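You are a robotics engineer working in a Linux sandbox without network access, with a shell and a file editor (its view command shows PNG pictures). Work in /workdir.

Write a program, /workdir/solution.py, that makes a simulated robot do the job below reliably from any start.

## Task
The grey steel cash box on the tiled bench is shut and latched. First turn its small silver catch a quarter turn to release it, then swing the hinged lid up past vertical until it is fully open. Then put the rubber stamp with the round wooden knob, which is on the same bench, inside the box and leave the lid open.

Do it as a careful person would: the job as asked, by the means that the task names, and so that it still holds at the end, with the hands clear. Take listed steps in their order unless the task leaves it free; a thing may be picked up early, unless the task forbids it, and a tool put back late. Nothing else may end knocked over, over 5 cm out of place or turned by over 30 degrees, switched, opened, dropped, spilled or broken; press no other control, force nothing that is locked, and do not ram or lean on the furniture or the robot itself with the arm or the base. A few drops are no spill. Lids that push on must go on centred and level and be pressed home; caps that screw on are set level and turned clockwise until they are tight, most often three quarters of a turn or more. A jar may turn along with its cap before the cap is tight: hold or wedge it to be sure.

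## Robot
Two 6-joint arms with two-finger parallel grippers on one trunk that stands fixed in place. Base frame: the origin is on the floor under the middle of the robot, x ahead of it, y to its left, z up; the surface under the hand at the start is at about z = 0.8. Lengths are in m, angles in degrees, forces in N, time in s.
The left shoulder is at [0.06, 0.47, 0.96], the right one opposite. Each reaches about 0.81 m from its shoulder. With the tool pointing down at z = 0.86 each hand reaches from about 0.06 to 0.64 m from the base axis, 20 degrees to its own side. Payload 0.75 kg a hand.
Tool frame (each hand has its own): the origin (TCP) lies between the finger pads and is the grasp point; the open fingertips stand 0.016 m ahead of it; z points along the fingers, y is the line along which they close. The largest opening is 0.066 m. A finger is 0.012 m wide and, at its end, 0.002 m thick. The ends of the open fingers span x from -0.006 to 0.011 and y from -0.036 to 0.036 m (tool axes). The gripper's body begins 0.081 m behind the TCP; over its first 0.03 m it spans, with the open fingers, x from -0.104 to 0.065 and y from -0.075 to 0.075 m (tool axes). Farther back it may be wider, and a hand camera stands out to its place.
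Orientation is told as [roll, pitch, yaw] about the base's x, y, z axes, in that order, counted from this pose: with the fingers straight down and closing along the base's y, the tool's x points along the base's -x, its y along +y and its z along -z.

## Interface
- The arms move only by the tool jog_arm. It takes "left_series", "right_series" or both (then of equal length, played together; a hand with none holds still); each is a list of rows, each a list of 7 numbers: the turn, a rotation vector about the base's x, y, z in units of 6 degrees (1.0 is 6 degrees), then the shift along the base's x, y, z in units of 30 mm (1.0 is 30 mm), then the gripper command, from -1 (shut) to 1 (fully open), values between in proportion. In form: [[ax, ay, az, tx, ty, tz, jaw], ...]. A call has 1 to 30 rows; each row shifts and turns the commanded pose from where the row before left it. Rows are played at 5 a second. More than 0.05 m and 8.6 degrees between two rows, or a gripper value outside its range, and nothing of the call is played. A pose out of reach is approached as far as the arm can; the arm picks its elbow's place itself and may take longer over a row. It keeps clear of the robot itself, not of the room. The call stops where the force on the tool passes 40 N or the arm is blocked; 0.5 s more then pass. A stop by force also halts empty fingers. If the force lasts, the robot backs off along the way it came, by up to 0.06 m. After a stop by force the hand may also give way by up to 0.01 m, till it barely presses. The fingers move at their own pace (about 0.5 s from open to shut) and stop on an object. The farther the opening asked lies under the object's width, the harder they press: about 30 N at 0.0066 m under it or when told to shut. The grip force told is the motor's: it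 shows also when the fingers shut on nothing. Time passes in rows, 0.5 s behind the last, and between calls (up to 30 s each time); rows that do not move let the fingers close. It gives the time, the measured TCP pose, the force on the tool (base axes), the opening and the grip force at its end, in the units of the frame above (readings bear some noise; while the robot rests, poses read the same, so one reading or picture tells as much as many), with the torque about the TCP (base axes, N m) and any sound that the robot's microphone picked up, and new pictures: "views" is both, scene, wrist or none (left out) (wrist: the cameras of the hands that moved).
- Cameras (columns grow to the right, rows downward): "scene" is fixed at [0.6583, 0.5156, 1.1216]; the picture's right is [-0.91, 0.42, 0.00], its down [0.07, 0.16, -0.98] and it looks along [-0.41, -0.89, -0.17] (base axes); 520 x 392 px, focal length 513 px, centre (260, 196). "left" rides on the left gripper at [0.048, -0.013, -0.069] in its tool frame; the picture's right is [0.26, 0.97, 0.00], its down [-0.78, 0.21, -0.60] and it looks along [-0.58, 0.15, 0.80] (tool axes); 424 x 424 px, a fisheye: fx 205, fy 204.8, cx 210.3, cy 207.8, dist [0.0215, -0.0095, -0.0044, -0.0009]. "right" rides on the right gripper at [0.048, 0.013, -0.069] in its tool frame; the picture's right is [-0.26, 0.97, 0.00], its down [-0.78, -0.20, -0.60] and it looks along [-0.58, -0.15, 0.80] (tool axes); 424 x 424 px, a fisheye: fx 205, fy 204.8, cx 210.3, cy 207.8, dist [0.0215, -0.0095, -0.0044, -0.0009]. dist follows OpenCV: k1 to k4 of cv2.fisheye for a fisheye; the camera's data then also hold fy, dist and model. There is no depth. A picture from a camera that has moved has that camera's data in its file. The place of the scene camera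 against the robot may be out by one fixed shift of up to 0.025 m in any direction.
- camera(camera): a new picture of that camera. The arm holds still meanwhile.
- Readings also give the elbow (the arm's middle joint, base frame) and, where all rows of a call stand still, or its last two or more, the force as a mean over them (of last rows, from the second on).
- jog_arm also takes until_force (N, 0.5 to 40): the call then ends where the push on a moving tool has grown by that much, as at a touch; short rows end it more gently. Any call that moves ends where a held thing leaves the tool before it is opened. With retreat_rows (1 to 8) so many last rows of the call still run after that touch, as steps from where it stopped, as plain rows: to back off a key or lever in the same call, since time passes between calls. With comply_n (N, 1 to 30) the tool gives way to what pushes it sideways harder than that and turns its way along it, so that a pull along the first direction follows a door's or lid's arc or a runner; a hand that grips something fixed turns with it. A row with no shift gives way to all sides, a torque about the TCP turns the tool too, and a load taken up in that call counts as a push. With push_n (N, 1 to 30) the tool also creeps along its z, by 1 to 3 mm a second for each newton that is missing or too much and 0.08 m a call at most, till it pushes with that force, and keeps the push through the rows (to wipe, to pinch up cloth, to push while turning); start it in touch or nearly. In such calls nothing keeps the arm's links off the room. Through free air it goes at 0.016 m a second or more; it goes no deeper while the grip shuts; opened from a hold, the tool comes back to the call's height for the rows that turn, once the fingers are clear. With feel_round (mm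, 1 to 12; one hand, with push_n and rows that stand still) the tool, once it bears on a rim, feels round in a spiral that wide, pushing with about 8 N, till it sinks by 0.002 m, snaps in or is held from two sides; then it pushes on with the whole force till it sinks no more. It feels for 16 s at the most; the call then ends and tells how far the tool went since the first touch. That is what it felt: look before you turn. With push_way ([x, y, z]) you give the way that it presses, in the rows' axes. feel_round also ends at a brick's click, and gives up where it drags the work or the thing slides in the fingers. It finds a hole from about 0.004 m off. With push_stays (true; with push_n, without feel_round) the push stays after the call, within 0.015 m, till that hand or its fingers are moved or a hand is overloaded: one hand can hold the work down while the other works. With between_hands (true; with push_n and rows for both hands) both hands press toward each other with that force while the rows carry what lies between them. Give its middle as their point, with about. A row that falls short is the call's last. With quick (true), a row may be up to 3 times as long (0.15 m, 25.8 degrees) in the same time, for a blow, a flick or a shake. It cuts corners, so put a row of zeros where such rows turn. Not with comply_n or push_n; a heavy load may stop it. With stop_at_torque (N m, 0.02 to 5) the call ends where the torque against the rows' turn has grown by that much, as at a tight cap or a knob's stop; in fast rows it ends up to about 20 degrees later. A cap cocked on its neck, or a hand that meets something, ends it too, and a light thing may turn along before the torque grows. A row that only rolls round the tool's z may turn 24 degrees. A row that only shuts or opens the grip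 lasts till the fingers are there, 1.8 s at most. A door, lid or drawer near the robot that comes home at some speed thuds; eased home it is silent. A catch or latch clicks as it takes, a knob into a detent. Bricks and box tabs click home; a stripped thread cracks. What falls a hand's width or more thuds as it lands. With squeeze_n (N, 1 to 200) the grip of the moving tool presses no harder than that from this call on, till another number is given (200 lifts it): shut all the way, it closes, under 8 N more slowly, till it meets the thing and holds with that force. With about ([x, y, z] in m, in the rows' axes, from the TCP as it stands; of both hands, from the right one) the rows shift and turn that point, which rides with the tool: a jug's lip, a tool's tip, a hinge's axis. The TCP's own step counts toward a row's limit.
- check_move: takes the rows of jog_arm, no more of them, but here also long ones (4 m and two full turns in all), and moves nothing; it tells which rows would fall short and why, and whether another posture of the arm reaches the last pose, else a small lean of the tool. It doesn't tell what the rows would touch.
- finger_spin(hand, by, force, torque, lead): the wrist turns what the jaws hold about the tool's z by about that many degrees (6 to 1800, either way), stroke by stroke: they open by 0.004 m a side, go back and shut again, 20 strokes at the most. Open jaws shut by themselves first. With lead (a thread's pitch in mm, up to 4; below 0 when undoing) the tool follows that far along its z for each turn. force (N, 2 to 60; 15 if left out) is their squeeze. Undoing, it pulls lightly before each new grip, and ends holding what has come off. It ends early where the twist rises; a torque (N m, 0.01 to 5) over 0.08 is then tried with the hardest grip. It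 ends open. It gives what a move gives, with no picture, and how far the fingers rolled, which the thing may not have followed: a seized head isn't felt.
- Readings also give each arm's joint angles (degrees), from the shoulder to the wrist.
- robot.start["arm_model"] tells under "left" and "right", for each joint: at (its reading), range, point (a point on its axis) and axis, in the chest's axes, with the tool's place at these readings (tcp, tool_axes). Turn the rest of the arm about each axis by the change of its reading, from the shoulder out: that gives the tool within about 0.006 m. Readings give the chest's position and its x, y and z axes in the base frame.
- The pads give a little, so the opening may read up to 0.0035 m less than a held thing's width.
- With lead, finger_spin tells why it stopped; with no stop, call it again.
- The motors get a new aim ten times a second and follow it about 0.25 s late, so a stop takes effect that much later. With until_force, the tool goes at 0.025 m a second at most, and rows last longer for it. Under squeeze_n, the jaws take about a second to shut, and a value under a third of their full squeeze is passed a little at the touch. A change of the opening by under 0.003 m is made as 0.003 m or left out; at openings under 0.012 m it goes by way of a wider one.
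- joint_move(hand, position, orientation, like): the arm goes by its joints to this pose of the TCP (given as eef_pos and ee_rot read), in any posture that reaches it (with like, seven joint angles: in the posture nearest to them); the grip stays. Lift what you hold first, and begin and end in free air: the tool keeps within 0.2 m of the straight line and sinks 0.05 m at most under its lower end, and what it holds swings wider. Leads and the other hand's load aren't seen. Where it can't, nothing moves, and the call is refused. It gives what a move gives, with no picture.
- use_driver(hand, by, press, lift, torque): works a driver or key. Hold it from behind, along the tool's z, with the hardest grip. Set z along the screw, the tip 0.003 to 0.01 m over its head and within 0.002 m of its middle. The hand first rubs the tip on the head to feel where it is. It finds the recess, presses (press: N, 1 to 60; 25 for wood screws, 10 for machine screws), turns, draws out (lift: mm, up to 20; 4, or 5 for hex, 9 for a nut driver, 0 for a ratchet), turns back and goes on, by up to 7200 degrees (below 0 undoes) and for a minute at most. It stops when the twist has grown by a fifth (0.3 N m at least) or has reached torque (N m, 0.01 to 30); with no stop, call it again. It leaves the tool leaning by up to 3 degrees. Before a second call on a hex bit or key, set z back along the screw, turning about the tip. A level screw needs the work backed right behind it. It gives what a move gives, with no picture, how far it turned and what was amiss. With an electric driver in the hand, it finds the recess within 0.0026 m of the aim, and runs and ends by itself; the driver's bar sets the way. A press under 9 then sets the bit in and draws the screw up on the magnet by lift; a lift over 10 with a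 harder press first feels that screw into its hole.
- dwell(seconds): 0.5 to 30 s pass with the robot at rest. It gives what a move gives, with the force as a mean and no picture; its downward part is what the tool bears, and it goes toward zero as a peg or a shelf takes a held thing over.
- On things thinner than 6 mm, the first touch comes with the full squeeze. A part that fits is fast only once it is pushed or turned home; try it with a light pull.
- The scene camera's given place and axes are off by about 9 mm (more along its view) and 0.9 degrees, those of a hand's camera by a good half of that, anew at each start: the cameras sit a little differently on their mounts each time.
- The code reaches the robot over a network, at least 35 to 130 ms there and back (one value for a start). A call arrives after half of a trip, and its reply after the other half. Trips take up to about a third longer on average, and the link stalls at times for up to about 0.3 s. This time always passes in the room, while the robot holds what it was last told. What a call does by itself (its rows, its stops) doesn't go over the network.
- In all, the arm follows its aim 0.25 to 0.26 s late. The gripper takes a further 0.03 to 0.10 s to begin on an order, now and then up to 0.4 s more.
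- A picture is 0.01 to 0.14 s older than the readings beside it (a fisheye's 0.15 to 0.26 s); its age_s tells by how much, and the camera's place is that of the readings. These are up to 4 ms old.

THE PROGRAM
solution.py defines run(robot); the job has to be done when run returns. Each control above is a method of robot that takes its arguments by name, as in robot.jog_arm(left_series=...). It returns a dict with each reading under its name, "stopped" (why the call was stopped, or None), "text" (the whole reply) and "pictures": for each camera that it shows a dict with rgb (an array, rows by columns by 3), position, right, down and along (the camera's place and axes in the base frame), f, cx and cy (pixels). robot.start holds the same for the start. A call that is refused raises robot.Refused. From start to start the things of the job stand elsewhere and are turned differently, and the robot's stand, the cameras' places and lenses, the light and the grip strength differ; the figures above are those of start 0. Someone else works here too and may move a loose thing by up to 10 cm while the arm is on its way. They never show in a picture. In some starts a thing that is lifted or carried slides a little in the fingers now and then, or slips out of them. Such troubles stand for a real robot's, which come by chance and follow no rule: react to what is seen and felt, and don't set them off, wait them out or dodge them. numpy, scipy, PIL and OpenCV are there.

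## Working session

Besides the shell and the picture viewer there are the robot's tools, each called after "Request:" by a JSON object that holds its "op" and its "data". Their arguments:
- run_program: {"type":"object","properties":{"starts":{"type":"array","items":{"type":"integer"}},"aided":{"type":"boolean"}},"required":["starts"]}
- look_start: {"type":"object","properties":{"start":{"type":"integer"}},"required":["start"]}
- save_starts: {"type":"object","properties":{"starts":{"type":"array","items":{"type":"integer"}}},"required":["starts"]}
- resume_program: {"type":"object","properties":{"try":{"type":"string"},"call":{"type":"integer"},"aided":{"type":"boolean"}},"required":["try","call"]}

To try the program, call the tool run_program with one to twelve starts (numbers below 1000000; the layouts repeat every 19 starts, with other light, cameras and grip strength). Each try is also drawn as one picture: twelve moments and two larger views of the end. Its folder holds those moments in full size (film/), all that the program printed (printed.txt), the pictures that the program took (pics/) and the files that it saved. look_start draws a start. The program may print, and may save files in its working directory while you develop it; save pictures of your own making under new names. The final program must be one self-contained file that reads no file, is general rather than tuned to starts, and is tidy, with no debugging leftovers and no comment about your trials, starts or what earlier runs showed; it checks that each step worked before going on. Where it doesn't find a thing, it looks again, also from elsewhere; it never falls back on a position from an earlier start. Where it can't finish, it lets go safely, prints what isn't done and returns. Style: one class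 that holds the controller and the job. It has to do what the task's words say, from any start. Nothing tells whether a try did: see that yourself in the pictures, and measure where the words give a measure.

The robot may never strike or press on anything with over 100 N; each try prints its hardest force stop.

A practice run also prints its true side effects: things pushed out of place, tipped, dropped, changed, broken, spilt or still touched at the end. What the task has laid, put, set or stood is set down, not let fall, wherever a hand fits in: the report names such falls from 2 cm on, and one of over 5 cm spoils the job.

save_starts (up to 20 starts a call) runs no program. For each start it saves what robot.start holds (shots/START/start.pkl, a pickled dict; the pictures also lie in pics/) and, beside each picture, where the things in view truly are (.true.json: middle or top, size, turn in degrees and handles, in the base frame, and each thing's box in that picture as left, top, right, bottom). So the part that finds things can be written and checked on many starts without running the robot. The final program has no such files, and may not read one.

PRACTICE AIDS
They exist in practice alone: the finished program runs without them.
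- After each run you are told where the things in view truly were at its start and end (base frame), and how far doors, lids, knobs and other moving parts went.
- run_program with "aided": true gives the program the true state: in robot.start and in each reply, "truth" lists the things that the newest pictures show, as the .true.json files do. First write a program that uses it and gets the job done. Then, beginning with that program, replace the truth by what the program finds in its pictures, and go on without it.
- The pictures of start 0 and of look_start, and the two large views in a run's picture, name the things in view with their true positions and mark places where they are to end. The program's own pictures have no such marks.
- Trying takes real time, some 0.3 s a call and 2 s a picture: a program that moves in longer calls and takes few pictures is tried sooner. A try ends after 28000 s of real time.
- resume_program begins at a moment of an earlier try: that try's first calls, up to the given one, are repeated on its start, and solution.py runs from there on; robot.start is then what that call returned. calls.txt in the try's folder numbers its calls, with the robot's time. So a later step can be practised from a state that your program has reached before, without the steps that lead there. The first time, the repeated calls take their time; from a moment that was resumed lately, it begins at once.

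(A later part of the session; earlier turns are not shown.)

```bash
cd /workdir && cat src/c_move.py src/d_plan.py
```

```text
    # ---------------------------------------------------------------- moving

    def jog(self, hand, rows, views="none", **options):
        """Play rows with the hand's present opening; tells whether they all ran."""
        jaw = float(2 * self.gap[hand] / MAX_GAP - 1)
        for first in range(0, len(rows), 30):
            series = [[*map(float, row), jaw] for row in rows[first:first + 30]]
            self.now = self.robot.jog_arm(**{hand + "_series": series}, views=views, **options)
            if self.now["stopped"]:
                self.lag[hand] = np.zeros(6)
                return False
        return True

    def follow(self, hand, postures, step=0.03, gain=1.0):
        """Go through these postures, aiming each joint past its goal by the lag that friction gives it."""
        start = aim = self.joints(hand)
        lag, rows = self.lag[hand], []
        last = forward(hand, aim + lag)[2:]
        for posture in postures:
            change = wrap(posture - aim)
            moving = abs(change) > 0.06
            lag = np.where(moving, lag + gain * (np.sign(change) * DEAD_BAND - lag), lag)
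            aim = np.where(moving, posture, aim)
            pose = forward(hand, aim + lag)[2:]
            rows += rows_between(last, pose, step)
            last = pose
        if not self.jog(hand, rows + [STILL]):
            return False
        end = self.joints(hand)
        arrived = wrap(end - start) * np.sign(lag) > 0.1
        self.lag[hand] = np.where(arrived, np.sign(lag) * DEAD_BAND, wrap(aim + lag - end).clip(-DEAD_BAND, DEAD_BAND))
        return True

    def line(self, hand, tcp, axes, step=0.015, gain=1.0):
        """Move the tool straight to a pose."""
        here, turned = self.pose(hand)
        rotation = turn_between(turned, axes)
        count = int(np.ceil(max(np.linalg.norm(tcp - here) / step, np.linalg.norm(rotation) / 0.1, 1)))
        postures = [self.joints_for(hand, here + (tcp - here) * t, turn(rotation * t) @ turned)
                    for t in np.arange(1, count + 1) / count]
        return self.follow(hand, postures, gain=gain)

    def settle(self, hand, tcp, axes, tolerance=0.0015, tries=5):
        """Move straight to a pose and correct what is left; gives the remaining distance."""
        for attempt in range(tries):
            ran = self.line(hand, tcp, axes, gain=0.75 if attempt else 1.0)
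            off = np.linalg.norm(self.pose(hand)[0] - tcp)
            if off < tolerance or not ran:
                break
        return off

    def withdraw(self, hand, distance):
        """Draw the tool back along its fingers."""
        tcp, axes = self.pose(hand)
        self.settle(hand, tcp - distance * axes[:, 2], axes, 0.008, 3)

    def set_gap(self, hand, gap):
        """Open or shut the fingers and wait for them; gives the opening reached."""
        self.gap[hand] = gap
        self.jog(hand, [STILL] * 4)
        return self.now[hand + "_finger_gap"]

    def look(self, hand, calibrate=False):
        self.jog(hand, [STILL], views="wrist")
        return self.read_picture(hand, calibrate)

    # ---------------------------------------------------------------- planning

    def arm_spheres(self, hand, joints, local):
        """Centres and radii of spheres that fill the forearm, and of those given in the tool frame."""
        elbow, wrist, *pose = forward(hand, joints)
        tcp, axes = self.corrected(hand, *pose)
        return (np.concatenate([tcp + local[:, :3] @ axes.T, np.linspace(elbow, wrist, 8)]),
                np.concatenate([local[:, 3], [0.04] * 8]))

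    def obstacles(self, hand, lid=None, touching=(), other_parked=False):
        """All that this arm must keep off: cuboids, some of which its fingertips may touch, and the other arm."""
        cuboids = {name: block(*limits) for name, limits in FIXED_BLOCKS.items()}
        if self.box_known:
            lid = self.lid if lid is None else lid
            parts = box_blocks(lid, self.catch)
            if lid:
                del parts["body"]
                for axis, side in product((0, 1), (0, 1)):
                    limits = np.array([[-BOX_X, -BOX_Y, 0], [BOX_X, BOX_Y, RIM]])
                    limits[1 - side, axis] = limits[side, axis] + WALL * (1 - 2 * side)
                    parts["wall", axis, side] = block(*limits)
            origin, axes = self.box_frame()
            for name, (middle, turned, half) in parts.items():
                cuboids[name] = origin + axes @ middle, axes @ turned, half
        else:
            cuboids["unseen"] = block([*WORK_LOW, BENCH], [*WORK_HIGH, BENCH + 0.09])
        if self.stamp is not None:
            cuboids["stamp"] = block([-0.034, -0.02, 0], [0.034, 0.02, 0.08], self.stamp.axes, self.stamp.origin)
        other = OTHER[hand]
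        middles, axes, halves = map(np.array, zip(*cuboids.values()))
        arm = self.arm_spheres(other, PARKED[other] if other_parked else self.joints(other), hand_spheres(MAX_GAP))
        return SimpleNamespace(middles=middles, axes=axes, halves=halves, arm=arm,
                               touching=np.array([name in touching for name in cuboids]))

    def clearance(self, hand, joints, scene, spheres):
        """The least distance between the arm in this posture and the obstacles."""
        centres, radii = self.arm_spheres(hand, joints, spheres)
        beyond = abs((centres - scene.middles[:, None]) @ scene.axes) - scene.halves[:, None]
        to_blocks = np.linalg.norm(beyond.clip(0), axis=2) + beyond.max(2).clip(None, 0) - radii
        to_blocks[np.ix_(scene.touching, np.flatnonzero(spheres[:, 2] > -0.035))] = np.inf
        to_arm = cdist(centres, scene.arm[0]) - radii[:, None] - scene.arm[1] - 0.015
        return min(to_blocks.min(), to_arm.min())

    def cost(self, hand, poses, scene, gap):
        """What speaks against these poses: awkward postures and little room; infinite if one won't do."""
        postures = [self.joints_for(hand, *pose) for pose in poses]
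        awkward = max(map(strain, postures))
        if awkward == np.inf or any(abs(a - b).max() > 150 for a, b in zip(postures, postures[1:])):
            return np.inf
        room = min(self.clearance(hand, joints, scene, hand_spheres(gap)) for joints in postures)
        return awkward + 1000 * max(0, 0.022 - room) if room > 0.005 else np.inf

    def detour(self, hand, pose):
        """A small cost for being far from a pose, so that a plan is kept while it is good."""
        return 0.03 * abs(self.joints_for(hand, *pose) - self.joints(hand)).max()

    @staticmethod
    def cheapest(options, cost_of):
        """The best of (base cost, option) pairs, where cost_of(option) adds to the base; None if none will do."""
        best, least = None, np.inf
        for base, option in sorted(options, key=lambda pair: pair[0]):
            if base >= least:
                break
            total = base + cost_of(option)
            if total < least:
                best, least = option, total
        return best, least

    def route(self, hand, goal, margin):
        """Postures that lead to a goal and keep off the obstacles, or None."""
        start, scene = self.joints(hand), self.obstacles(hand)
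        spheres = hand_spheres(self.gap[hand])
        if self.held is not None:
            origin, axes = self.held
            load = np.column_stack([origin + STAMP_SPHERES[:, :3] @ axes.T, STAMP_SPHERES[:, 3]])
            spheres = np.concatenate([hand_spheres(2 * KNOB_RADIUS), load])
        ends = [(forward(hand, q)[2], self.clearance(hand, q, scene, spheres)) for q in (start, goal)]

        def between(a, b):
            return np.linspace(a, b, int(np.ceil((abs(b - a) / [2, 2, 3, 5, 5, 7]).max())) + 2)[1:]

        def free(a, b):
            for joints in self.random.permutation(between(a, b)):
                tcp = forward(hand, joints)[2]
                need = min(margin, *[room - 0.003 + 0.25 * np.linalg.norm(tcp - end) for end, room in ends])
                if self.clearance(hand, joints, scene, spheres) < need:
                    return False
            return True

        def length(*stops):
            return sum(np.linalg.norm((b - a) * [1, 1, 0.7, 0.4, 0.4, 0.15]) for a, b in zip(stops, stops[1:]))

        if free(start, goal):
            return between(start, goal)
        spread = np.array([20, 25, 25, 25, 25, 15]) * self.random.uniform(0.2, 1.6, (400, 1))
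        vias = start + (goal - start) * self.random.uniform(0, 1, (400, 1)) + self.random.normal(0, spread)
        vias = sorted(vias.clip(JOINT_LOW + 2, JOINT_HIGH - 2), key=lambda via: length(start, via, goal))
        leaving, arriving = [], []
        for via in vias:
            leaves, arrives = free(start, via), free(via, goal)
            ways = [[via]] if leaves and arrives else (
                [[via, b] for b in arriving[:6]] * leaves + [[a, via] for a in leaving[:6]] * arrives)
            for way in ways:
                if len(way) == 1 or free(*way):
                    stops = [start, *way, goal]
                    return np.concatenate([between(a, b) for a, b in zip(stops, stops[1:])])
            leaving += [via] * leaves
            arriving += [via] * arrives
        return None

    def travel(self, hand, goal):
        """Bring the arm to a posture through free air; tells whether it got there."""
        for margin in (0.03, 0.022, 0.015):
            if abs(self.joints(hand) - goal).max() < 2.5:
                break
            postures = self.route(hand, goal, margin)
            if postures is not None and not self.follow(hand, postures):
                return False
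        return abs(self.joints(hand) - goal).max() < 4

    def park(self, hand):
        return self.travel(hand, PARKED[hand])

    def look_at(self, hand, target, distance, lean=25, swing=0, calibrate=False):
        """Take a picture of a place from about this distance and side; None if the arm can't."""
        scene, options = self.obstacles(hand, other_parked=True), []
        for scale, tilt, aside in product((1, 0.85, 0.7, 1.2), range(0, 61, 10), range(-60, 61, 15)):
            heading = bearing(target - SHOULDER[hand]) + aside
            axes = tool_axes(leaning(heading, tilt), rz(heading) @ Y)
            tcp = target - axes @ (scale * distance * unit(np.array([-0.08, 0, 1])) + self.mounting(hand)[0])
            options.append((0.5 * abs(tilt - lean) + 0.4 * abs(aside - swing) + 50 * abs(scale - 1), (tcp, axes)))
        pose, _ = self.cheapest(options, lambda pose: self.cost(hand, [pose], scene, MAX_GAP))
        if pose is None:
            return None
        self.park(OTHER[hand])
        self.travel(hand, self.joints_for(hand, *pose))
        return self.look(hand, calibrate)

    # ---------------------------------------------------------------- poses for the three steps

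    def catch_pose(self, plan, angle, back=0.0):
        """The fingers astride the catch's wing, with the catch at this angle."""
        along = self.box_frame()[1] @ rz(angle) @ X
        axes = tool_axes(plan.aim, plan.flip * np.cross(plan.aim, along))
        wing = self.on_box(PIVOT + 0.079 * Z) - 0.002 * along
        return wing + (0.004 - back) * plan.aim - axes @ TIPS, axes

    def plan_catch(self):
        """Choose the hand and its lean for turning the catch."""
        pivot, across = self.on_box(PIVOT), self.box_frame()[1] @ rz(self.catch) @ Y
        touching, options = ("body", "tab", "tongue", "wing", "bracket"), []
        scenes = {hand: self.obstacles(hand, None, touching, other_parked=True) for hand in SIDE}
        for hand, lean, aside, flip in product(SIDE, range(0, 56, 4), range(-45, 46, 15), (1, -1)):
            aim = leaning(bearing(pivot - SHOULDER[hand]) + aside, lean)
            plan = SimpleNamespace(hand=hand, aim=aim, flip=flip)
            pose = self.catch_pose(plan, self.catch, 0.05)
            options.append((lean + 25 * abs(aim @ across) + self.detour(hand, pose), plan))

        def cost_of(plan):
            poses = [self.catch_pose(plan, angle, back) for angle, back in (
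                (self.catch, 0.045), (self.catch, 0), (50, 0), (100, 0), (100, 0.04))]
            return self.cost(plan.hand, poses, scenes[plan.hand], CATCH_GAP)

        return self.cheapest(options, cost_of)[0]

    def fork_pose(self, plan, lid, back=0.0):
        """The open fingers round the tab, the lower one under it, with the lid at this angle.

        A pitch is the fingers' slope seen along the hinge, a skew their angle toward the hinge's line.
        Where reach is short, the fingers go deeper and slide along the raised lid's edge.
        Drawn back, they also rise, so that they come in over the box's top.
        """
        pitch, skew = plan.first + (plan.last - plan.first) * np.clip(lid / LID_OPEN, 0, 1)
        origin, box = self.box_frame()
        ahead, upward = ry(-pitch) @ -X, ry(-pitch) @ Z
        aim = box @ (ahead * cos(skew) + Y * sin(skew))
        axes = tool_axes(aim, plan.flip * box @ upward)
        depth = np.interp(lid, [10, 25], [0.0135 / cos(pitch), 0.044 if plan.slide else 0.028])
        tip = (HINGE + ry(-lid) @ X * (TAB_X - HINGE[0]) + np.interp(lid, [25, 55], [0, plan.slide]) * Y
               - (depth - 0.004 * abs(sin(skew))) * ry(-max(pitch, lid)) @ X)
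        away = back * aim - 0.5 * max(0, back - FORK_STOPS[-1]) * Z
        return origin + box @ (tip + upward * FORK_GAP / 2) - axes @ TIPS - away, axes

    def plan_lid(self):
        """Choose the hand and how it leans at the start and the end of the lid's swing."""
        options = []
        for hand, flip in product(SIDE, (1, -1)):
            scenes = {lid: self.obstacles(hand, lid, ("body", "lid", "tab"), other_parked=True)
                      for lid in (0, 20, 40, 60, 80, LID_OPEN)}

            def rated(lid, pitches, ideal, weight, slide=0):
                found = []
                for lean in map(np.array, product(pitches, range(-60, 61, 10))):
                    plan = SimpleNamespace(first=lean, last=lean, flip=flip, slide=slide)
                    poses = [self.fork_pose(plan, lid or FORK_BELOW, back) for back in (0, 0.045)]
                    found.append((weight * abs(lean[0] - ideal) + 0.008 * lean[1] ** 2 + 300 * abs(slide)
                                  + self.detour(hand, poses[1]) * (lid == 0)
                                  + self.cost(hand, poses, scenes[lid], FORK_GAP), lean, slide))
                return [entry for entry in sorted(found, key=lambda entry: entry[0])[:10] if entry[0] < np.inf]

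            starts = rated(0, range(25, 51, 5), 36, 1.0)
            ends = [end for slide in (0, -0.07, 0.07) for end in rated(LID_OPEN, range(5, 76, 10), 55, 0.4, slide)]
            for (cost_0, first, _), (cost_1, last, slide) in product(starts, ends):
                plan = SimpleNamespace(hand=hand, flip=flip, first=first, last=last, slide=slide, scenes=scenes)
                options.append((cost_0 + cost_1 + 0.05 * abs(first - last).sum(), plan))

        def cost_of(plan):
            return max(self.cost(plan.hand, [self.fork_pose(plan, a) for a in (lid - 1, lid)],
                                 plan.scenes[lid], FORK_GAP) for lid in (20, 40, 60, 80)) / 2

        return self.cheapest(options, cost_of)[0]

    def pick_pose(self, plan, back=0.0):
        """The open fingers either side of the stamp's knob."""
        knob = self.stamp.origin + self.stamp.axes @ KNOB
        knob[2] = max(knob[2], BENCH + 0.021)
        return knob - plan.axes @ [0.001, 0, back], plan.axes

    def held_stamp(self, tcp, axes):
        """The stamp's origin and axes in the frame of a tool that grips it at this pose."""
        return (self.stamp.origin - tcp) @ axes, axes.T @ self.stamp.axes

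    def place_pose(self, plan, above=0.0):
        """The tool's pose that rests the held stamp on the plan's spot, which is given in the box's frame."""
        points = (plan.held[0] + STAMP_POINTS @ plan.held[1].T) @ plan.axes.T
        middle = (points.min(0) + points.max(0)) / 2
        return self.on_box(plan.spot + above * Z) - [middle[0], middle[1], points[:, 2].min()], plan.axes

    def bench_spots(self, hand):
        """Free spots on the bench, as (cost, spot) pairs, cheaper the nearer they are to the other arm."""
        origin, axes = self.box_frame()
        places = [np.array([x, y, BENCH]) for x in (0.31, 0.37, 0.43) for y in np.arange(-0.3, 0.11, 0.04)]
        spots = [(200 * np.linalg.norm(place - SHOULDER[OTHER[hand]]), (place - origin) @ axes) for place in places]
        return [(cost, spot) for cost, spot in spots if (abs(spot[:2]) - [BOX_X, BOX_Y]).max() > 0.075]

    def plan_place(self, hand, axes, held, spots):
        """Choose the spot where the stamp is set down and how it is turned, as it was held or stood upright."""
        scene, options = self.obstacles(hand, None, ("stamp", "bench"), other_parked=True), []
        up = axes @ held[1][:, 2]
        righted = turn(unit(np.cross(up, Z)) * np.arccos(np.clip(up[2], -1, 1))) @ axes
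        for base, yaw, (cost, spot) in product([righted] + [axes] * bool(up[2] < 0.9), range(0, 360, 15), spots):
            plan = SimpleNamespace(hand=hand, axes=rz(yaw) @ base, held=held, spot=spot)
            options.append((cost + 30 * (1 + base[2, 2]), plan))

        def cost_of(plan):
            tcp, turned = self.place_pose(plan)
            poses = [(tcp + shift, turned) for shift in (0 * Z, 0.045 * Z, PLACE_ABOVE * Z, -0.06 * turned[:, 2])]
            return self.cost(hand, poses, scene, KNOB_GAP)

        return self.cheapest(options, cost_of)

    def plan_pick(self):
        """Choose the hand and the grip on the knob, if possible so that this hand can set it down in the box."""
        options, places = [], {}
        touching = ("stamp", "carton") + ("bench",) * (self.stamp.rest != UPRIGHT)
        scenes = {hand: self.obstacles(hand, None, touching, other_parked=True) for hand in SIDE}
        for hand, lean, flip in product(SIDE, range(0, 61, 10), (1, -1)):
            if self.stamp.rest == UPRIGHT:
                headings = bearing(self.stamp.origin - SHOULDER[hand]) + np.arange(-90, 91, 15)
            else:
                headings = bearing(self.stamp.axes[:, 2]) + np.array([0, 180])
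            for heading in headings:
                plan = SimpleNamespace(hand=hand, axes=tool_axes(leaning(heading, lean), flip * rz(heading) @ Y),
                                       kind=(hand, lean, flip, self.stamp.rest == UPRIGHT or heading))
                options.append((0.4 * lean + 4 * (flip < 0) + self.detour(hand, self.pick_pose(plan, 0.05)), plan))

        def cost_of(plan):
            tcp, axes = self.pick_pose(plan)
            poses = [self.pick_pose(plan, 0.06), (tcp, axes), (tcp + 0.05 * Z, axes)]
            cost = self.cost(plan.hand, poses, scenes[plan.hand], KNOB_GAP)
            if cost < np.inf and plan.kind not in places:
                places[plan.kind] = self.plan_place(plan.hand, axes, self.held_stamp(tcp, axes), BOX_SPOTS)[1]
            return cost + min(places.get(plan.kind, 0), RELAY_COST)

        return self.cheapest(options, cost_of)[0]
```

```bash
cd /workdir && cat src/e_job.py src/f_run.py dev/harness.py mk.sh dev/summ.py dev/sub.py
```

```text
    # ---------------------------------------------------------------- searching and closing in

    def search(self, see, viewpoints, name):
        """Look from one viewpoint after another until the thing is seen; gives that picture."""
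        for hand, place, *how in viewpoints:
            view = self.look_at(hand, np.array([*place, BENCH + 0.03]), *how)
            if view is not None and see(view):
                return view
        raise RuntimeError(f"the {name} was not found")

    @staticmethod
    def views_of(place, distance, first):
        """Viewpoints from which each hand looks at a place, the given hand first."""
        return [(hand, place[:2], distance, lean, swing)
                for lean, swing in ((20, 0), (30, 30)) for hand in (first, OTHER[first])]

    def find_box(self, hand):
        """Look for the box where it was; failing that, doubt its lid or its place and search the bench."""
        if self.box_known:
            with suppress(RuntimeError):
                return self.search(self.see_box, self.views_of(self.state, 0.38, hand), "cash box")
        if self.lid:
            return self.check_lid()
        self.box_known = False
        return self.search(self.see_box, BOX_VIEWS, "cash box")

    def find_stamp(self, hand):
        known = self.views_of(self.stamp.origin, 0.32, hand)[:2] if self.stamp is not None else []
        return self.search(self.see_stamp, known + STAMP_VIEWS, "stamp")

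    def close_in(self, hand, pose_at, see, stops):
        """Near the work stop by stop, correcting the aim by each look; False if it was lost or has moved far."""
        first = pose_at(0)[0]
        self.park(OTHER[hand])
        if not self.travel(hand, self.joints_for(hand, *pose_at(stops[0]))):
            return False
        for back in stops:
            for _ in range(4):
                self.settle(hand, *pose_at(back), tolerance=0.003, tries=2)
                before = self.joints_for(hand, *pose_at(0))
                if not see(self.look(hand)) or np.linalg.norm(pose_at(0)[0] - first) > 0.035:
                    self.withdraw(hand, stops[0] - back)
                    return False
                after = self.joints_for(hand, *pose_at(0))
                if np.linalg.norm(forward(hand, after)[2] - forward(hand, before)[2]) < 0.003:
                    break
        return True

    # ---------------------------------------------------------------- the catch

    def turn_catch(self):
        """Pinch the catch's wing, turn it, let go and measure how far it has gone."""
        plan = self.plan_catch()
        if plan is None:
            raise RuntimeError("the catch is out of reach")
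        hand = plan.hand
        self.gap[hand] = CATCH_GAP
        if not self.close_in(hand, partial(self.catch_pose, plan, self.catch), self.see_box, CATCH_STOPS):
            self.find_box(hand)
            return
        self.settle(hand, *self.catch_pose(plan, self.catch))
        if 0.001 < self.set_gap(hand, 0) < 0.012:
            self.twist_wing(plan)
        self.set_gap(hand, 0.016)
        self.withdraw(hand, 0.05)
        self.loosen_box(0.015, 8)
        self.set_gap(hand, KNOB_GAP)
        if not self.see_catch(self.look(hand)):
            self.search(self.see_catch, self.views_of(self.on_box(PIVOT), 0.25, hand) + BOX_VIEWS, "catch")

    def twist_wing(self, plan):
        """Turn the pinched wing to its stop, pressing down so that the light box stays put; less after a force stop."""
        poses = [self.catch_pose(plan, angle) for angle in np.linspace(self.catch, CATCH_OPEN + 8, 25)]
        press = partial(self.jog, plan.hand, push_way=[0, 0, -1])
        for force in CATCH_PRESSES:
            reached = np.argmin([np.linalg.norm(turn_between(self.pose(plan.hand)[1], axes)) for _, axes in poses])
            rows = [row for a, b in zip(poses[reached:], poses[reached + 1:]) for row in rows_between(a, b, 0.01)]
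            if press([STILL] * 10, push_n=force) and press(rows, push_n=force):
                break
        press([STILL] * 15, push_n=1)

    # ---------------------------------------------------------------- the lid

    def open_lid(self):
        """Slip one finger under the lid's tab, follow the lid's arc to its stop and measure how far it is open."""
        plan = self.plan_lid()
        if plan is None:
            raise RuntimeError("the lid's tab is out of reach")
        hand, start = plan.hand, max(self.lid - 5, FORK_BELOW)
        self.gap[hand] = FORK_GAP
        if not self.close_in(hand, partial(self.fork_pose, plan, start), self.see_box, FORK_STOPS):
            self.find_box(hand)
            return

        def swing(angles):
            self.follow(hand, [self.joints_for(hand, *self.fork_pose(plan, angle)) for angle in angles])

        self.settle(hand, *self.fork_pose(plan, start))
        if not self.lid:
            start = LID_AJAR + 1
            swing(LID_ARC[LID_ARC < start])
            if not self.lid_follows(self.look(hand)):
                swing(np.linspace(LID_AJAR, FORK_BELOW, 12))
                self.withdraw(hand, 0.05)
                self.loosen_box(0.01, 5)
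                self.catch = CATCH_OPEN - 10
                return
        swing(LID_ARC[LID_ARC >= start])
        self.withdraw(hand, 0.05)
        self.lid = LID_OPEN
        self.loosen_box(0.01, 5)
        self.check_lid()

    def check_lid(self):
        """Look at the box from its front and measure how far the lid is open; gives that picture."""
        origin, axes = self.box_frame()
        hand = max(SIDE, key=lambda hand: unit(SHOULDER[hand] - origin) @ axes[:, 0])
        return self.search(self.see_lid, self.views_of(origin, 0.4, hand) + BOX_VIEWS, "lid")

    # ---------------------------------------------------------------- the stamp

    def holds_stamp(self, hand):
        return self.gap[hand] == 0 and self.now[hand + "_finger_gap"] > 0.012

    def pick_stamp(self, plan):
        """Grip the stamp's knob and lift it; tells whether the fingers closed on it."""
        hand = plan.hand
        self.gap[hand] = KNOB_GAP
        if not self.close_in(hand, partial(self.pick_pose, plan), self.see_stamp, KNOB_STOPS):
            return False
        self.settle(hand, *self.pick_pose(plan), tolerance=0.002)
        if self.set_gap(hand, 0) < 0.022:
            self.set_gap(hand, KNOB_GAP)
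            self.withdraw(hand, 0.06)
            return False
        tcp, axes = self.pose(hand)
        self.held, self.stamp, self.placed = self.held_stamp(tcp, axes), None, False
        self.line(hand, tcp + 0.05 * Z, axes)
        self.see_held_stamp(self.look(hand))
        return True

    def carry_stamp(self, hand):
        """Bring the held stamp over the box; gives the plan for setting it down, None if it can't go there."""
        def see(view):
            self.see_held_stamp(view)
            slid = np.linalg.norm(turn_between(plan.held[1], self.held[1])) > 0.2
            return self.holds_stamp(hand) and self.see_box(view) and not slid

        for _ in range(5):
            plan = self.plan_place(hand, self.pose(hand)[1], self.held, BOX_SPOTS)[0]
            if plan is None or not self.holds_stamp(hand):
                break
            if self.close_in(hand, partial(self.place_pose, plan), see, (PLACE_ABOVE,)):
                plan.held = self.held
                return plan
            view = self.look(hand)
            if self.holds_stamp(hand) and not self.see_box(view):
                self.find_box(hand)
        return None

    def go_to_bench(self, hand):
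        """Bring the held stamp over a free spot of the bench; gives the plan for setting it down."""
        plan = self.plan_place(hand, self.pose(hand)[1], self.held, self.bench_spots(hand))[0]
        if plan is not None and self.travel(hand, self.joints_for(hand, *self.place_pose(plan, 0.05))):
            return plan
        (tcp, axes), (origin, box) = self.pose(hand), self.box_frame()
        return SimpleNamespace(axes=axes, held=self.held, spot=(tcp - origin) @ box * [1, 1, 0])

    def set_down(self, hand, plan=None):
        """Set the stamp down as planned, else on the bench, and let go; tells whether it was held to the end."""
        if plan is None and self.holds_stamp(hand):
            plan = self.go_to_bench(hand)
        if self.holds_stamp(hand):
            self.settle(hand, *self.place_pose(plan, 0.025), tolerance=0.004, tries=2)
        kept = self.holds_stamp(hand)
        if kept:
            self.settle(hand, *self.place_pose(plan, -0.002), tolerance=0.003, tries=3)
        self.stamp = SimpleNamespace(origin=np.array([*self.pose(hand)[0][:2], BENCH]), axes=np.eye(3), rest=UPRIGHT)
        self.held = None
        self.set_gap(hand, KNOB_GAP)
        self.withdraw(hand, 0.06)
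        return kept

    def move_stamp(self):
        """Take the stamp to the box, or to where the other hand can take it on, then look where it is."""
        plan = self.plan_pick()
        if plan is None:
            raise RuntimeError("the stamp is out of reach")
        if self.pick_stamp(plan):
            self.placed = self.set_down(plan.hand, self.carry_stamp(plan.hand))
        if not (self.stamp_is_inside() and self.see_stamp(self.check_lid())):
            self.find_stamp(plan.hand)

    def stamp_is_inside(self):
        """Whether the stamp, where it was last seen, is within the box's walls."""
        origin, axes = self.box_frame()
        middle = (self.stamp.origin + self.stamp.axes @ STAMP_MIDDLE - origin) @ axes
        return abs(middle[0]) < BOX_X and abs(middle[1]) < BOX_Y

    # ---------------------------------------------------------------- the job

    def prepare(self):
        """Calibrate the hand cameras, then find the stamp and the box."""
        for hand in SIDE:
            self.read_picture(hand, calibrate=True)
        for hand in SIDE:
            self.set_gap(hand, CATCH_GAP)
            self.look(hand, calibrate=True)
            self.gap[hand] = MAX_GAP
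        self.find_stamp("right")
        self.find_box("left")

    def steps_left(self):
        """The steps that the pictures do not show as done, in their order."""
        steps = [("release the catch", self.turn_catch, self.lid or self.catch >= CATCH_OPEN - 7),
                 ("open the lid", self.open_lid, self.lid >= LID_OPEN - 6),
                 ("set the stamp down in the box", self.move_stamp, self.placed and self.stamp_is_inside())]
        return [(name, step) for name, step, done in steps if not done]

    def let_go(self):
        """Set down what is still held and bring both hands clear of the work."""
        for hand in SIDE:
            if self.held is not None and self.gap[hand] == 0:
                self.set_down(hand)
        for hand in SIDE:
            self.park(hand)

    def run(self):
        try:
            self.prepare()
            for _ in range(MAX_STEPS):
                for _, step in self.steps_left()[:1]:
                    step()
        except (RuntimeError, self.robot.Refused) as trouble:
            print(f"Stopped: {trouble}")
        with suppress(self.robot.Refused):
            self.let_go()
        for name, _ in self.steps_left():
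            print(f"Not done: {name}")


def run(robot):
    CashBoxJob(robot).run()


# ---- dev harness
import pickle, time, traceback
OUT = open('out.txt', 'w'); LOG = []
def say(*a): print(*a, file=OUT, flush=True)
def r1(v, k=1): return np.round(np.asarray(v, float) * k, 1).tolist()
class Proxy:
    def __init__(s, robot):
        s.robot = robot; s.start = robot.start; s.Refused = robot.Refused; s.T = {}; LOG.append(dict(robot.start)); s.note(robot.start); s.job = None
    def note(s, r):
        for t in r.get('truth') or []: s.T[t['name']] = t
    def short(s):
        T = s.T; b = T.get('cash box', {}); st = T.get('rubber stamp', {})
        return 'c/l', [T[n]['now'] for n in ('cash box catch', 'cash box lid') if n in T], b.get('centre'), b.get('yaw'), b.get('tilt'), 'st', st.get('centre'), st.get('tilt')
    def jog_arm(s, **k):
        r = s.robot.jog_arm(**k); s.note(r); h = 'left' if 'left_series' in k else 'right'
        ex = [l for l in r['text'].split('\n') if not l.startswith(('left_', 'right_', 'time_s', 'chest', 'left joints', 'right joints'))]
        say('   ', r['time_s'], h[0], len(k[h + '_series']), k.get('push_n') or '', r1(r[h + '_eef_pos'], 1000), 'F', r[h + '_contact_force'], r[h + '_ft_torque'][2], 'gap', r[h + '_finger_gap'], r[h + '_grip_force'], *s.short(), r['stopped'] or '', [e[:90] for e in ex if not e.startswith(('stopped', 'stops so', 'pictures', 'left:', 'right:'))] or '')
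        if r.get('pictures'): r = dict(r); r['hand'] = h; r['T'] = dict(s.T); r['n'] = len(LOG); LOG.append(r)
        return r
def true_box(T):
    a = np.array(T['cash box lid']['pivot']); k = np.array(T['cash box catch']['pivot'])
    yaw = bearing(k - a) - bearing([0.1599, 0.064]); B = rz(yaw)
    return (a - B @ [-0.0767, 0, 0] + k - B @ [0.0832, 0.064, 0])[:2] / 2, yaw
class DevJob(CashBoxJob):
    def snap(s):
        return dict(state=s.state.copy(), cov=s.cov.copy(), box_known=s.box_known, lid=s.lid, catch=s.catch, stamp=s.stamp, held=s.held, mount=dict(s.mount), last_posture=dict(s.last_posture))
    def read_picture(s, hand, calibrate=False):
        if 'n' in s.now: s.now['snap'] = s.snap()
        return super().read_picture(hand, calibrate)
    def adopt(s, view, fit):
        t = time.process_time(); ok = super().adopt(view, fit); T = s.robot.T; f = getattr(s, 'last_fit', None); e = ()
        if ok and 'cash box lid' in T and 'cash box catch' in T:
            o, yaw = true_box(T); e = 'err', r1(s.state[:2] - o, 1000), r1(wrap(np.degrees(s.state[2]) - yaw))
        x = s.state[SLOT[view.hand]]; s.now.setdefault('asked', []).append(('box', s.lid, ok))
        say('  #', s.now.get('n'), 'see_box', ok, 'lid', s.lid, f and [round(float(f.score), 2), round(float(f.share), 2), int(f.count)], r1(s.state[:2], 1000), round(np.degrees(s.state[2])), *e, 'arm', r1(x[:3], 1000), r1(np.degrees(x[3:])), round(time.process_time() - t, 1))
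        return ok
    def see_stamp(s, view):
        ok = super().see_stamp(view); T = s.robot.T; e = (); s.now.setdefault('asked', []).append(('stamp', ok))
        if ok:
            c = s.stamp.origin + s.stamp.axes @ [0, 0, 0.039]; e = r1(c, 1000), s.stamp.rest, round(s.stamp.score, 2)
            if 'rubber stamp' in T: e += 'err', r1(c - T['rubber stamp']['centre'], 1000)
        say('  #', s.now.get('n'), 'see_stamp', ok, *e); return ok
    def lid_follows(s, view):
        ok = super().lid_follows(view); s.now.setdefault('asked', []).append(('ajar', ok)); say('  #', s.now.get('n'), 'lid_follows', ok, round(max(s.last_shares), 2), 3 + int(np.argmax(s.last_shares)), 'true', s.robot.T.get('cash box lid', {}).get('now')); return ok
    def see_held_stamp(s, view):
        super().see_held_stamp(view); say('  #', s.now.get('n'), 'held', round(s.last_score, 2), r1(s.held[0] + s.held[1] @ KNOB, 1000), 'tilt', r1(np.degrees(np.arccos((s.pose(view.hand)[1] @ s.held[1])[2, 2]))))
    def measure(s, view, x, part, angles):
        a = super().measure(view, x, part, angles); say('  #', s.now.get('n'), 'measure', part, a, round(max(s.last_shares), 2), 'true', s.robot.T.get('cash box ' + part, {}).get('now')); return a
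    def settle(s, hand, tcp, axes, *a, **k):
        off = super().settle(hand, tcp, axes, *a, **k); say('   settle', r1(s.pose(hand)[0] - tcp, 1000), r1(np.degrees(turn_between(axes, s.pose(hand)[1])))); return off
def traced(name):
    def f(s, *a, **k):
        say(name, *[x for x in a if isinstance(x, (str, int, float))]); t = time.process_time(); r = getattr(CashBoxJob, name)(s, *a, **k)
        if name.startswith('plan_'):
            p = r[0] if isinstance(r, tuple) else r
            say(' ->', p and {k: (np.round(v, 2).tolist() if isinstance(v, np.ndarray) and v.ndim == 1 else v) for k, v in vars(p).items() if k not in ('scenes', 'axes', 'held')}, round(time.process_time() - t, 1))
        return r
    return f
for n in ('plan_catch', 'plan_lid', 'plan_pick', 'turn_catch', 'open_lid', 'pick_stamp', 'carry_stamp', 'set_down', 'find_box', 'find_stamp', 'check_lid', 'let_go'):
    if hasattr(CashBoxJob, n): setattr(DevJob, n, traced(n))
def run(robot):
    try: DevJob(Proxy(robot)).run()
    except Exception as e: say(traceback.format_exc()); print('EXC', repr(e))
    finally: pickle.dump(LOG, open('log.pkl', 'wb'))
#!/bin/bash
cd /workdir; cat src/[a-y]_*.py > solution.py; [ "$1" = final ] || cat dev/harness.py >> solution.py; python -m py_compile solution.py && wc -l solution.py
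import sys,glob,re
for d in sorted(sum([glob.glob(f'/workdir/runs/{a}*') for a in sys.argv[1:]],[]),key=lambda d:(d.split('/')[-1][:3],int(d.split('start')[1]))):
    try: L=open(d+'/out.txt').read().split('\n')
    except Exception: continue
    seq=[]
    for l in L:
        w=l.split()
        if not w: continue
        if not l.startswith(' ') and w[0] in('turn_catch','open_lid','pick_stamp','set_down','find_box','find_stamp','let_go'): seq.append({'turn_catch':'C','open_lid':'L','pick_stamp':'P','set_down':'S','find_box':'fb','find_stamp':'fs','let_go':'LETGO'}[w[0]])
        elif l.startswith(' -> ') and 'hand' in l: seq[-1]+='('+l.split("'hand': '")[1][0]+')'
        elif 'see_box False' in l: seq.append('!b'+w[1])
        elif 'see_stamp False' in l: seq.append('!s'+w[1])
        elif 'lid_follows' in l: seq.append('aj'+('' if w[3]=='True' else '!')+w[4])
        elif ' measure ' in l: seq.append(f'm{w[3][0]}{w[4]}/{w[-1]}')
        elif 'stopped' in l: seq.append('STOP@'+w[0])
        elif 'Error' in l: seq.append(l[:80])
    last=[l for l in L if 'c/l' in l][-1]
    print(d.split('/')[-1],last.split()[0],' '.join(seq),'|',last[last.index('c/l')+4:].strip()[:90])
A,B,C,D,E,H='src/a_head.py','src/b_see.py','src/c_move.py','src/d_plan.py','src/e_job.py','dev/harness.py'
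def sub(f,a,b,n=1):
    s=open(f).read(); assert s.count(a)>=1,(f,a)
    if n==1: assert s.count(a)==1,(f,a,s.count(a))
    open(f,'w').write(s.replace(a,b))
def between(f,a,b,new):
    s=open(f).read(); i=s.index(a); j=s.index(b,i) if b else len(s); open(f,'w').write(s[:i]+new+s[j:])
```

Request:
{"op": "run_program", "data": {"starts": [13,32,21,22,23,24], "aided": true}}

```text
start 13: the program ran to its end; ended at 180 s after 100 calls; force stops 0; side effects: none; picture: runs/020_start13/film.png
truly, at the start (base frame, m): cash box catch middle [0.449, -0.075, 0.873], turned to -0.0 degrees (shut 0.0, open 90.0); cash box lid middle [0.415, 0.017, 0.865], turned to -0.0 degrees (shut 0.0, open 100.0); rubber stamp middle [0.589, -0.242, 0.839], turned -1.0 degrees; cash box middle [0.414, 0.013, 0.834], turned -110.0 degrees; ink pad middle [0.46, 0.3, 0.808], turned -90.0 degrees
truly, at the end (base frame, m): cash box catch middle [0.44, -0.074, 0.873], turned to 90.0 degrees (shut 0.0, open 90.0); cash box lid middle [0.438, 0.11, 0.94], turned to 100.0 degrees (shut 0.0, open 100.0); rubber stamp middle [0.41, 0.017, 0.841], turned 44.0 degrees; cash box middle [0.409, 0.016, 0.834], turned -107.0 degrees; ink pad middle [0.46, 0.3, 0.808], turned -90.0 degrees
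truly, parts that move: cash box catch turns from 0 (shut) to 90 (open) degrees: -0 at the start, -0 to 90 on the way, 90 at the end; cash box lid turns from 0 (shut) to 100 (open) degrees: -0 at the start, -0 to 100 on the way, 100 at the end

start 32: the program ran to its end; ended at 174 s after 93 calls; force stops 0; side effects: none; picture: runs/020_start32/film.png
truly, at the start (base frame, m): cash box catch middle [0.449, -0.075, 0.873], turned to -0.0 degrees (shut 0.0, open 90.0); cash box lid middle [0.415, 0.017, 0.865], turned to -0.0 degrees (shut 0.0, open 100.0); rubber stamp middle [0.589, -0.242, 0.839], turned -1.0 degrees; cash box middle [0.414, 0.013, 0.834], turned -110.0 degrees; ink pad middle [0.46, 0.3, 0.808], turned -90.0 degrees
truly, at the end (base frame, m): cash box catch middle [0.444, -0.072, 0.873], turned to 89.9 degrees (shut 0.0, open 90.0); cash box lid middle [0.44, 0.112, 0.94], turned to 100.0 degrees (shut 0.0, open 100.0); rubber stamp middle [0.414, 0.018, 0.841], turned 45.0 degrees; cash box middle [0.412, 0.018, 0.834], turned -106.0 degrees; ink pad middle [0.46, 0.3, 0.808], turned -90.0 degrees
truly, parts that move: cash box catch turns from 0 (shut) to 90 (open) degrees: -0 at the start, -0 to 90 on the way, 89.9 at the end; cash box lid turns from 0 (shut) to 100 (open) degrees: -0 at the start, -0 to 100 on the way, 100 at the end

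start 21: the program ran to its end; ended at 198 s after 99 calls; force stops 0; side effects: none; picture: runs/020_start21/film.png
truly, at the start (base frame, m): cash box catch middle [0.45, -0.066, 0.873], turned to -0.0 degrees (shut 0.0, open 90.0); cash box lid middle [0.468, 0.029, 0.865], turned to -0.0 degrees (shut 0.0, open 100.0); rubber stamp middle [0.419, -0.227, 0.839], turned -154.0 degrees; cash box middle [0.465, 0.027, 0.834], turned -142.0 degrees; ink pad middle [0.46, 0.3, 0.808], turned -90.0 degrees
truly, at the end (base frame, m): cash box catch middle [0.443, -0.065, 0.873], turned to 89.3 degrees (shut 0.0, open 90.0); cash box lid middle [0.541, 0.091, 0.94], turned to 100.0 degrees (shut 0.0, open 100.0); rubber stamp middle [0.448, 0.016, 0.841], turned -94.0 degrees; cash box middle [0.466, 0.028, 0.834], turned -140.0 degrees; ink pad middle [0.46, 0.3, 0.808], turned -90.0 degrees
truly, parts that move: cash box catch turns from 0 (shut) to 90 (open) degrees: -0 at the start, -0 to 90 on the way, 89.3 at the end; cash box lid turns from 0 (shut) to 100 (open) degrees: -0 at the start, -0 to 100 on the way, 100 at the end; dial scale cradle slides from -2 (shut) to 16 (open) mm: -0 at the start, -0 to -0 on the way, -0 at the end; zero screw turns from -150 (shut) to 150 (open) degrees: 0 at the start, 0 to 0 on the way, 0 at the end

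start 22: the program ran to its end; ended at 181 s after 92 calls; force stops 0; side effects: none; picture: runs/020_start22/film.png
truly, at the start (base frame, m): cash box catch middle [0.456, 0.0, 0.873], turned to -0.0 degrees (shut 0.0, open 90.0); cash box lid middle [0.526, 0.068, 0.865], turned to -0.0 degrees (shut 0.0, open 100.0); rubber stamp middle [0.385, -0.108, 0.839], turned -39.0 degrees; cash box middle [0.523, 0.068, 0.834], turned -177.0 degrees; ink pad middle [0.41, 0.3, 0.808], turned -90.0 degrees
truly, at the end (base frame, m): cash box catch middle [0.445, 0.007, 0.873], turned to 89.8 degrees (shut 0.0, open 90.0); cash box lid middle [0.617, 0.075, 0.94], turned to 100.0 degrees (shut 0.0, open 100.0); rubber stamp middle [0.523, 0.069, 0.841], turned -6.0 degrees; cash box middle [0.519, 0.068, 0.834], turned -176.0 degrees; ink pad middle [0.41, 0.3, 0.808], turned -90.0 degrees
truly, parts that move: cash box catch turns from 0 (shut) to 90 (open) degrees: -0 at the start, -0 to 90 on the way, 89.8 at the end; cash box lid turns from 0 (shut) to 100 (open) degrees: -0 at the start, -0 to 100 on the way, 100 at the end; scale needle turns from -60 (shut) to 410 (open) degrees: -0 at the start, -0 to -0 on the way, -0 at the end; dial scale cradle slides from -2 (shut) to 16 (open) mm: -0 at the start, -0 to -0 on the way, -0 at the end; zero screw turns from -150 (shut) to 150 (open) degrees: 0 at the start, 0 to 0 on the way, 0 at the end

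start 23: the program ran to its end; ended at 199 s after 102 calls; force stops 0; side effects: none; picture: runs/020_start23/film.png
truly, at the start (base frame, m): cash box catch middle [0.481, -0.005, 0.873], turned to -0.0 degrees (shut 0.0, open 90.0); cash box lid middle [0.434, 0.08, 0.865], turned to -0.0 degrees (shut 0.0, open 100.0); rubber stamp middle [0.405, -0.255, 0.839], turned -166.0 degrees; cash box middle [0.434, 0.077, 0.834], turned -103.0 degrees; ink pad middle [0.46, 0.35, 0.808], turned -90.0 degrees
truly, at the end (base frame, m): cash box catch middle [0.473, -0.007, 0.873], turned to 90.0 degrees (shut 0.0, open 90.0); cash box lid middle [0.455, 0.176, 0.94], turned to 100.0 degrees (shut 0.0, open 100.0); rubber stamp middle [0.404, 0.07, 0.841], turned -127.0 degrees; cash box middle [0.434, 0.081, 0.834], turned -102.0 degrees; ink pad middle [0.46, 0.35, 0.808], turned -90.0 degrees
truly, parts that move: cash box catch turns from 0 (shut) to 90 (open) degrees: -0 at the start, -0 to 90 on the way, 90 at the end; cash box lid turns from 0 (shut) to 100 (open) degrees: -0 at the start, -0 to 100 on the way, 100 at the end

start 24: the program ran to its end; ended at 260 s after 130 calls; force stops 0; side effects: none; picture: runs/020_start24/film.png
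truly, at the start (base frame, m): cash box catch middle [0.528, 0.037, 0.873], turned to -0.0 degrees (shut 0.0, open 90.0); cash box lid middle [0.47, 0.115, 0.865], turned to -0.0 degrees (shut 0.0, open 100.0); rubber stamp middle [0.414, -0.281, 0.839], turned -58.0 degrees; cash box middle [0.47, 0.111, 0.834], turned -94.0 degrees; ink pad middle [0.41, 0.3, 0.808], turned -90.0 degrees
truly, at the end (base frame, m): cash box catch middle [0.521, 0.03, 0.873], turned to 89.1 degrees (shut 0.0, open 90.0); cash box lid middle [0.474, 0.207, 0.94], turned to 100.0 degrees (shut 0.0, open 100.0); rubber stamp middle [0.466, 0.113, 0.841], turned -164.0 degrees; cash box middle [0.469, 0.11, 0.834], turned -93.0 degrees; ink pad middle [0.41, 0.3, 0.808], turned -90.0 degrees
truly, parts that move: cash box catch turns from 0 (shut) to 90 (open) degrees: -0 at the start, -0 to 90 on the way, 89.1 at the end; cash box lid turns from 0 (shut) to 100 (open) degrees: -0 at the start, -0 to 100 on the way, 100 at the end; zero screw turns from -150 (shut) to 150 (open) degrees: 0 at the start, 0 to 0 on the way, 0 at the end; dial scale cradle slides from -2 (shut) to 16 (open) mm: -0 at the start, -0 to -0 on the way, -0 at the end; scale needle turns from -60 (shut) to 410 (open) degrees: -0 at the start, -0 to -0 on the way, -0 at the end
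```

View /workdir/runs/020_start13/film.png

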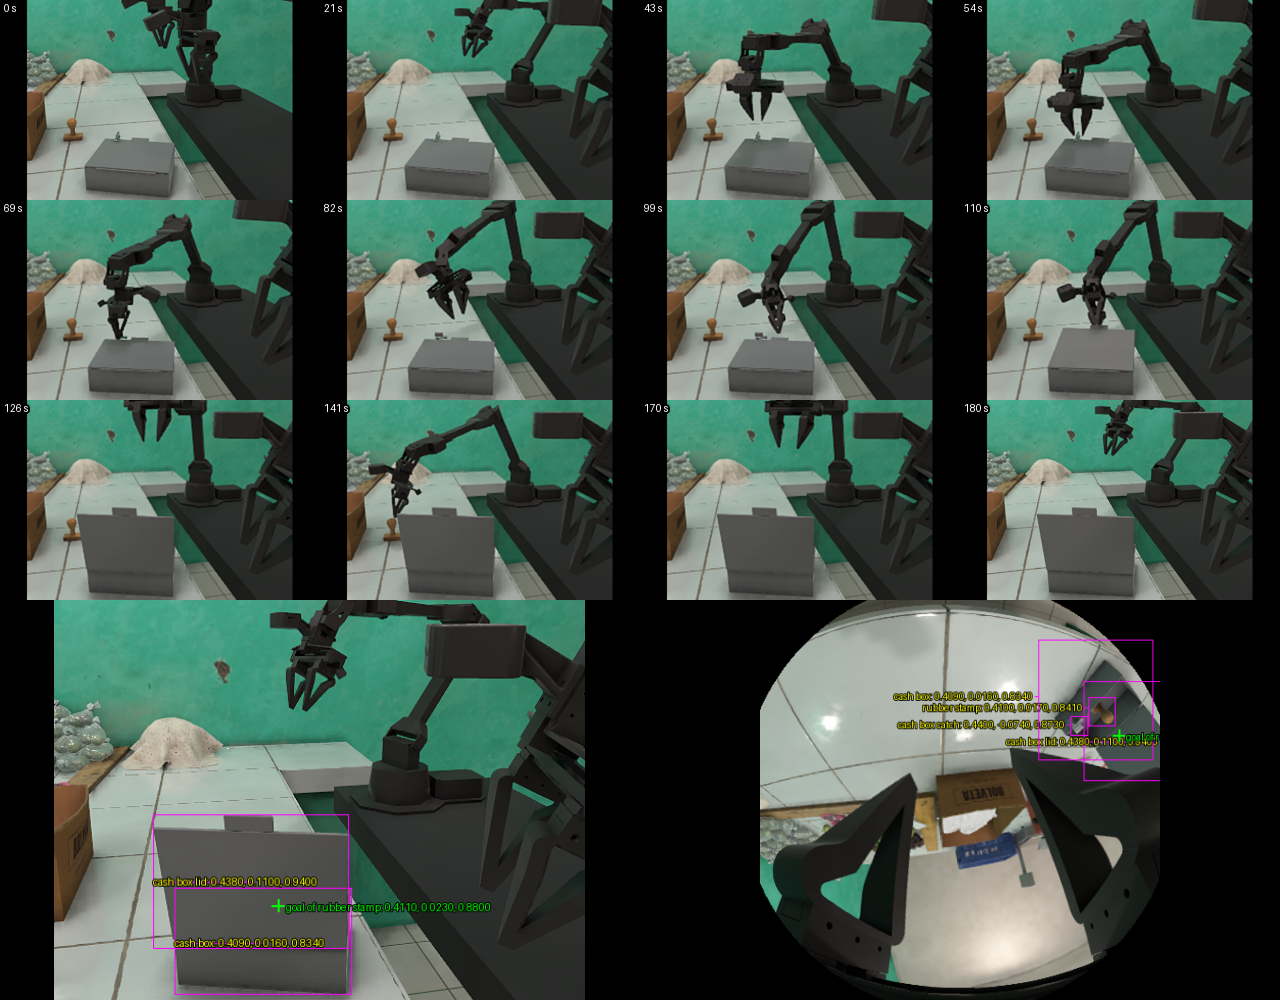

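```bash
cd /workdir && python dev/summ.py 020; grep -h "held" runs/020_start*/out.txt | head -40; cat runs/020_start24/calls.txt | tail -60 | cut -c1-150
```

```text
020_start13 180.1 fs fb C(r) mc90/90.0 L(r) aj0.73 ml100/100.0(r) P S ml100/100.0 LETGO | [90.0, 100.0] [0.409, 0.016, 0.834] -107.0 0 st [0.41, 0.017, 0.841] 0
020_start21 198.0 fs fb C(r) mc90/89.3 L(l) aj0.79 ml100/100.0(r) P S ml102/100.0 LETGO | [89.3, 100.0] [0.466, 0.028, 0.834] -140.0 0 st [0.448, 0.016, 0.841] 0
020_start22 180.6 fs fb C(r) mc90/89.8 L(l) aj0.76 ml100/100.0(l) P S ml100/100.0 LETGO | [89.8, 100.0] [0.519, 0.068, 0.834] -176.0 0 st [0.523, 0.069, 0.841] 0
020_start23 199.1 fs fb C(r) mc90/90.0 L(r) aj0.7 ml100/100.0(r) P fs(r) P S ml100/100.0 LETGO | [90.0, 100.0] [0.434, 0.081, 0.834] -102.0 0 st [0.404, 0.07, 0.841] 0
020_start24 259.7 fs fb C(l) mc87/89.1 L(l) aj0.86 ml102/100.0(r) P S fs(l) P S ml102/100.0 LETGO | [89.1, 100.0] [0.469, 0.11, 0.834] -93.0 0 st [0.466, 0.113, 0.841] 0
020_start32 173.6 fs fb C(r) mc90/89.9 L(r) aj0.85 ml100/100.0(r) P S ml100/100.0 LETGO | [89.9, 100.0] [0.412, 0.018, 0.834] -106.0 0 st [0.414, 0.018, 0.841] 0
  # 22 held 0.54 [1.1, -0.5, -0.5] tilt 1.4
  # 23 held 0.93 [2.1, -0.1, -2.0] tilt 2.4
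  # 24 held 0.94 [2.1, -0.1, -2.0] tilt 3.1
  # 22 held 0.72 [2.2, 0.6, -2.2] tilt 3.7
  # 23 held 0.88 [3.1, 1.0, -2.7] tilt 2.7
  # 24 held 0.89 [3.4, 0.6, -2.8] tilt 2.4
  # 22 held 0.77 [4.2, -1.2, -0.5] tilt 2.5
  # 23 held 0.87 [5.0, 0.4, -1.0] tilt 1.4
  # 24 held 0.88 [5.1, 0.4, -1.0] tilt 1.9
  # 26 held 0.68 [1.9, 0.4, -0.1] tilt 1.4
  # 27 held 0.94 [1.4, 0.6, -0.9] tilt 2.5
  # 28 held 0.94 [1.4, 0.6, -0.9] tilt 3.5
  # 22 held 0.98 [4.0, 1.1, 0.5] tilt 0.7
  # 28 held 0.63 [1.1, -0.1, -0.0] tilt 0.9
  # 29 held 0.87 [1.6, -0.1, -0.8] tilt 0.6
  # 30 held 0.88 [1.7, 0.1, -0.8] tilt 0.8
  # 22 held 0.54 [1.5, 1.1, -0.6] tilt 0.6
  # 23 held 0.93 [1.6, 0.9, -0.6] tilt 0.8
  # 24 held 0.93 [1.0, 0.9, -0.4] tilt 1.3
71 142.1 s jog_arm
72 143.6 s jog_arm
73 144.6 s jog_arm
74 145.3 s jog_arm
75 147.0 s jog_arm
76 148.0 s jog_arm
77 148.9 s jog_arm
78 149.9 s jog_arm
79 151.4 s jog_arm
80 153.2 s jog_arm
81 154.1 s jog_arm
82 161.1 s jog_arm
83 167.4 s jog_arm
84 168.8 s jog_arm
85 170.1 s jog_arm
86 171.3 s jog_arm
87 172.2 s jog_arm
88 173.2 s jog_arm
89 174.9 s jog_arm
90 176.7 s jog_arm
91 177.8 s jog_arm
92 181.9 s jog_arm
93 183.1 s jog_arm
94 183.8 s jog_arm
95 190.4 s jog_arm
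96 197.2 s jog_arm
97 199.4 s jog_arm
98 200.5 s jog_arm
99 201.2 s jog_arm
100 202.4 s jog_arm
101 203.1 s jog_arm
102 204.6 s jog_arm
103 205.6 s jog_arm
104 206.3 s jog_arm
105 207.7 s jog_arm
106 208.4 s jog_arm
107 210.2 s jog_arm
108 211.1 s jog_arm
109 212.0 s jog_arm
110 213.6 s jog_arm
111 215.3 s jog_arm
112 216.1 s jog_arm
113 220.4 s jog_arm
114 221.4 s jog_arm
115 222.2 s jog_arm
116 224.2 s jog_arm
117 224.9 s jog_arm
118 228.0 s jog_arm
119 229.1 s jog_arm
120 230.7 s jog_arm
121 232.4 s jog_arm
122 239.1 s jog_arm
123 241.0 s jog_arm
124 242.2 s jog_arm
125 248.7 s jog_arm
126 249.7 s jog_arm
127 251.0 s jog_arm
128 251.8 s jog_arm
129 258.8 s jog_arm
130 259.7 s jog_arm
```

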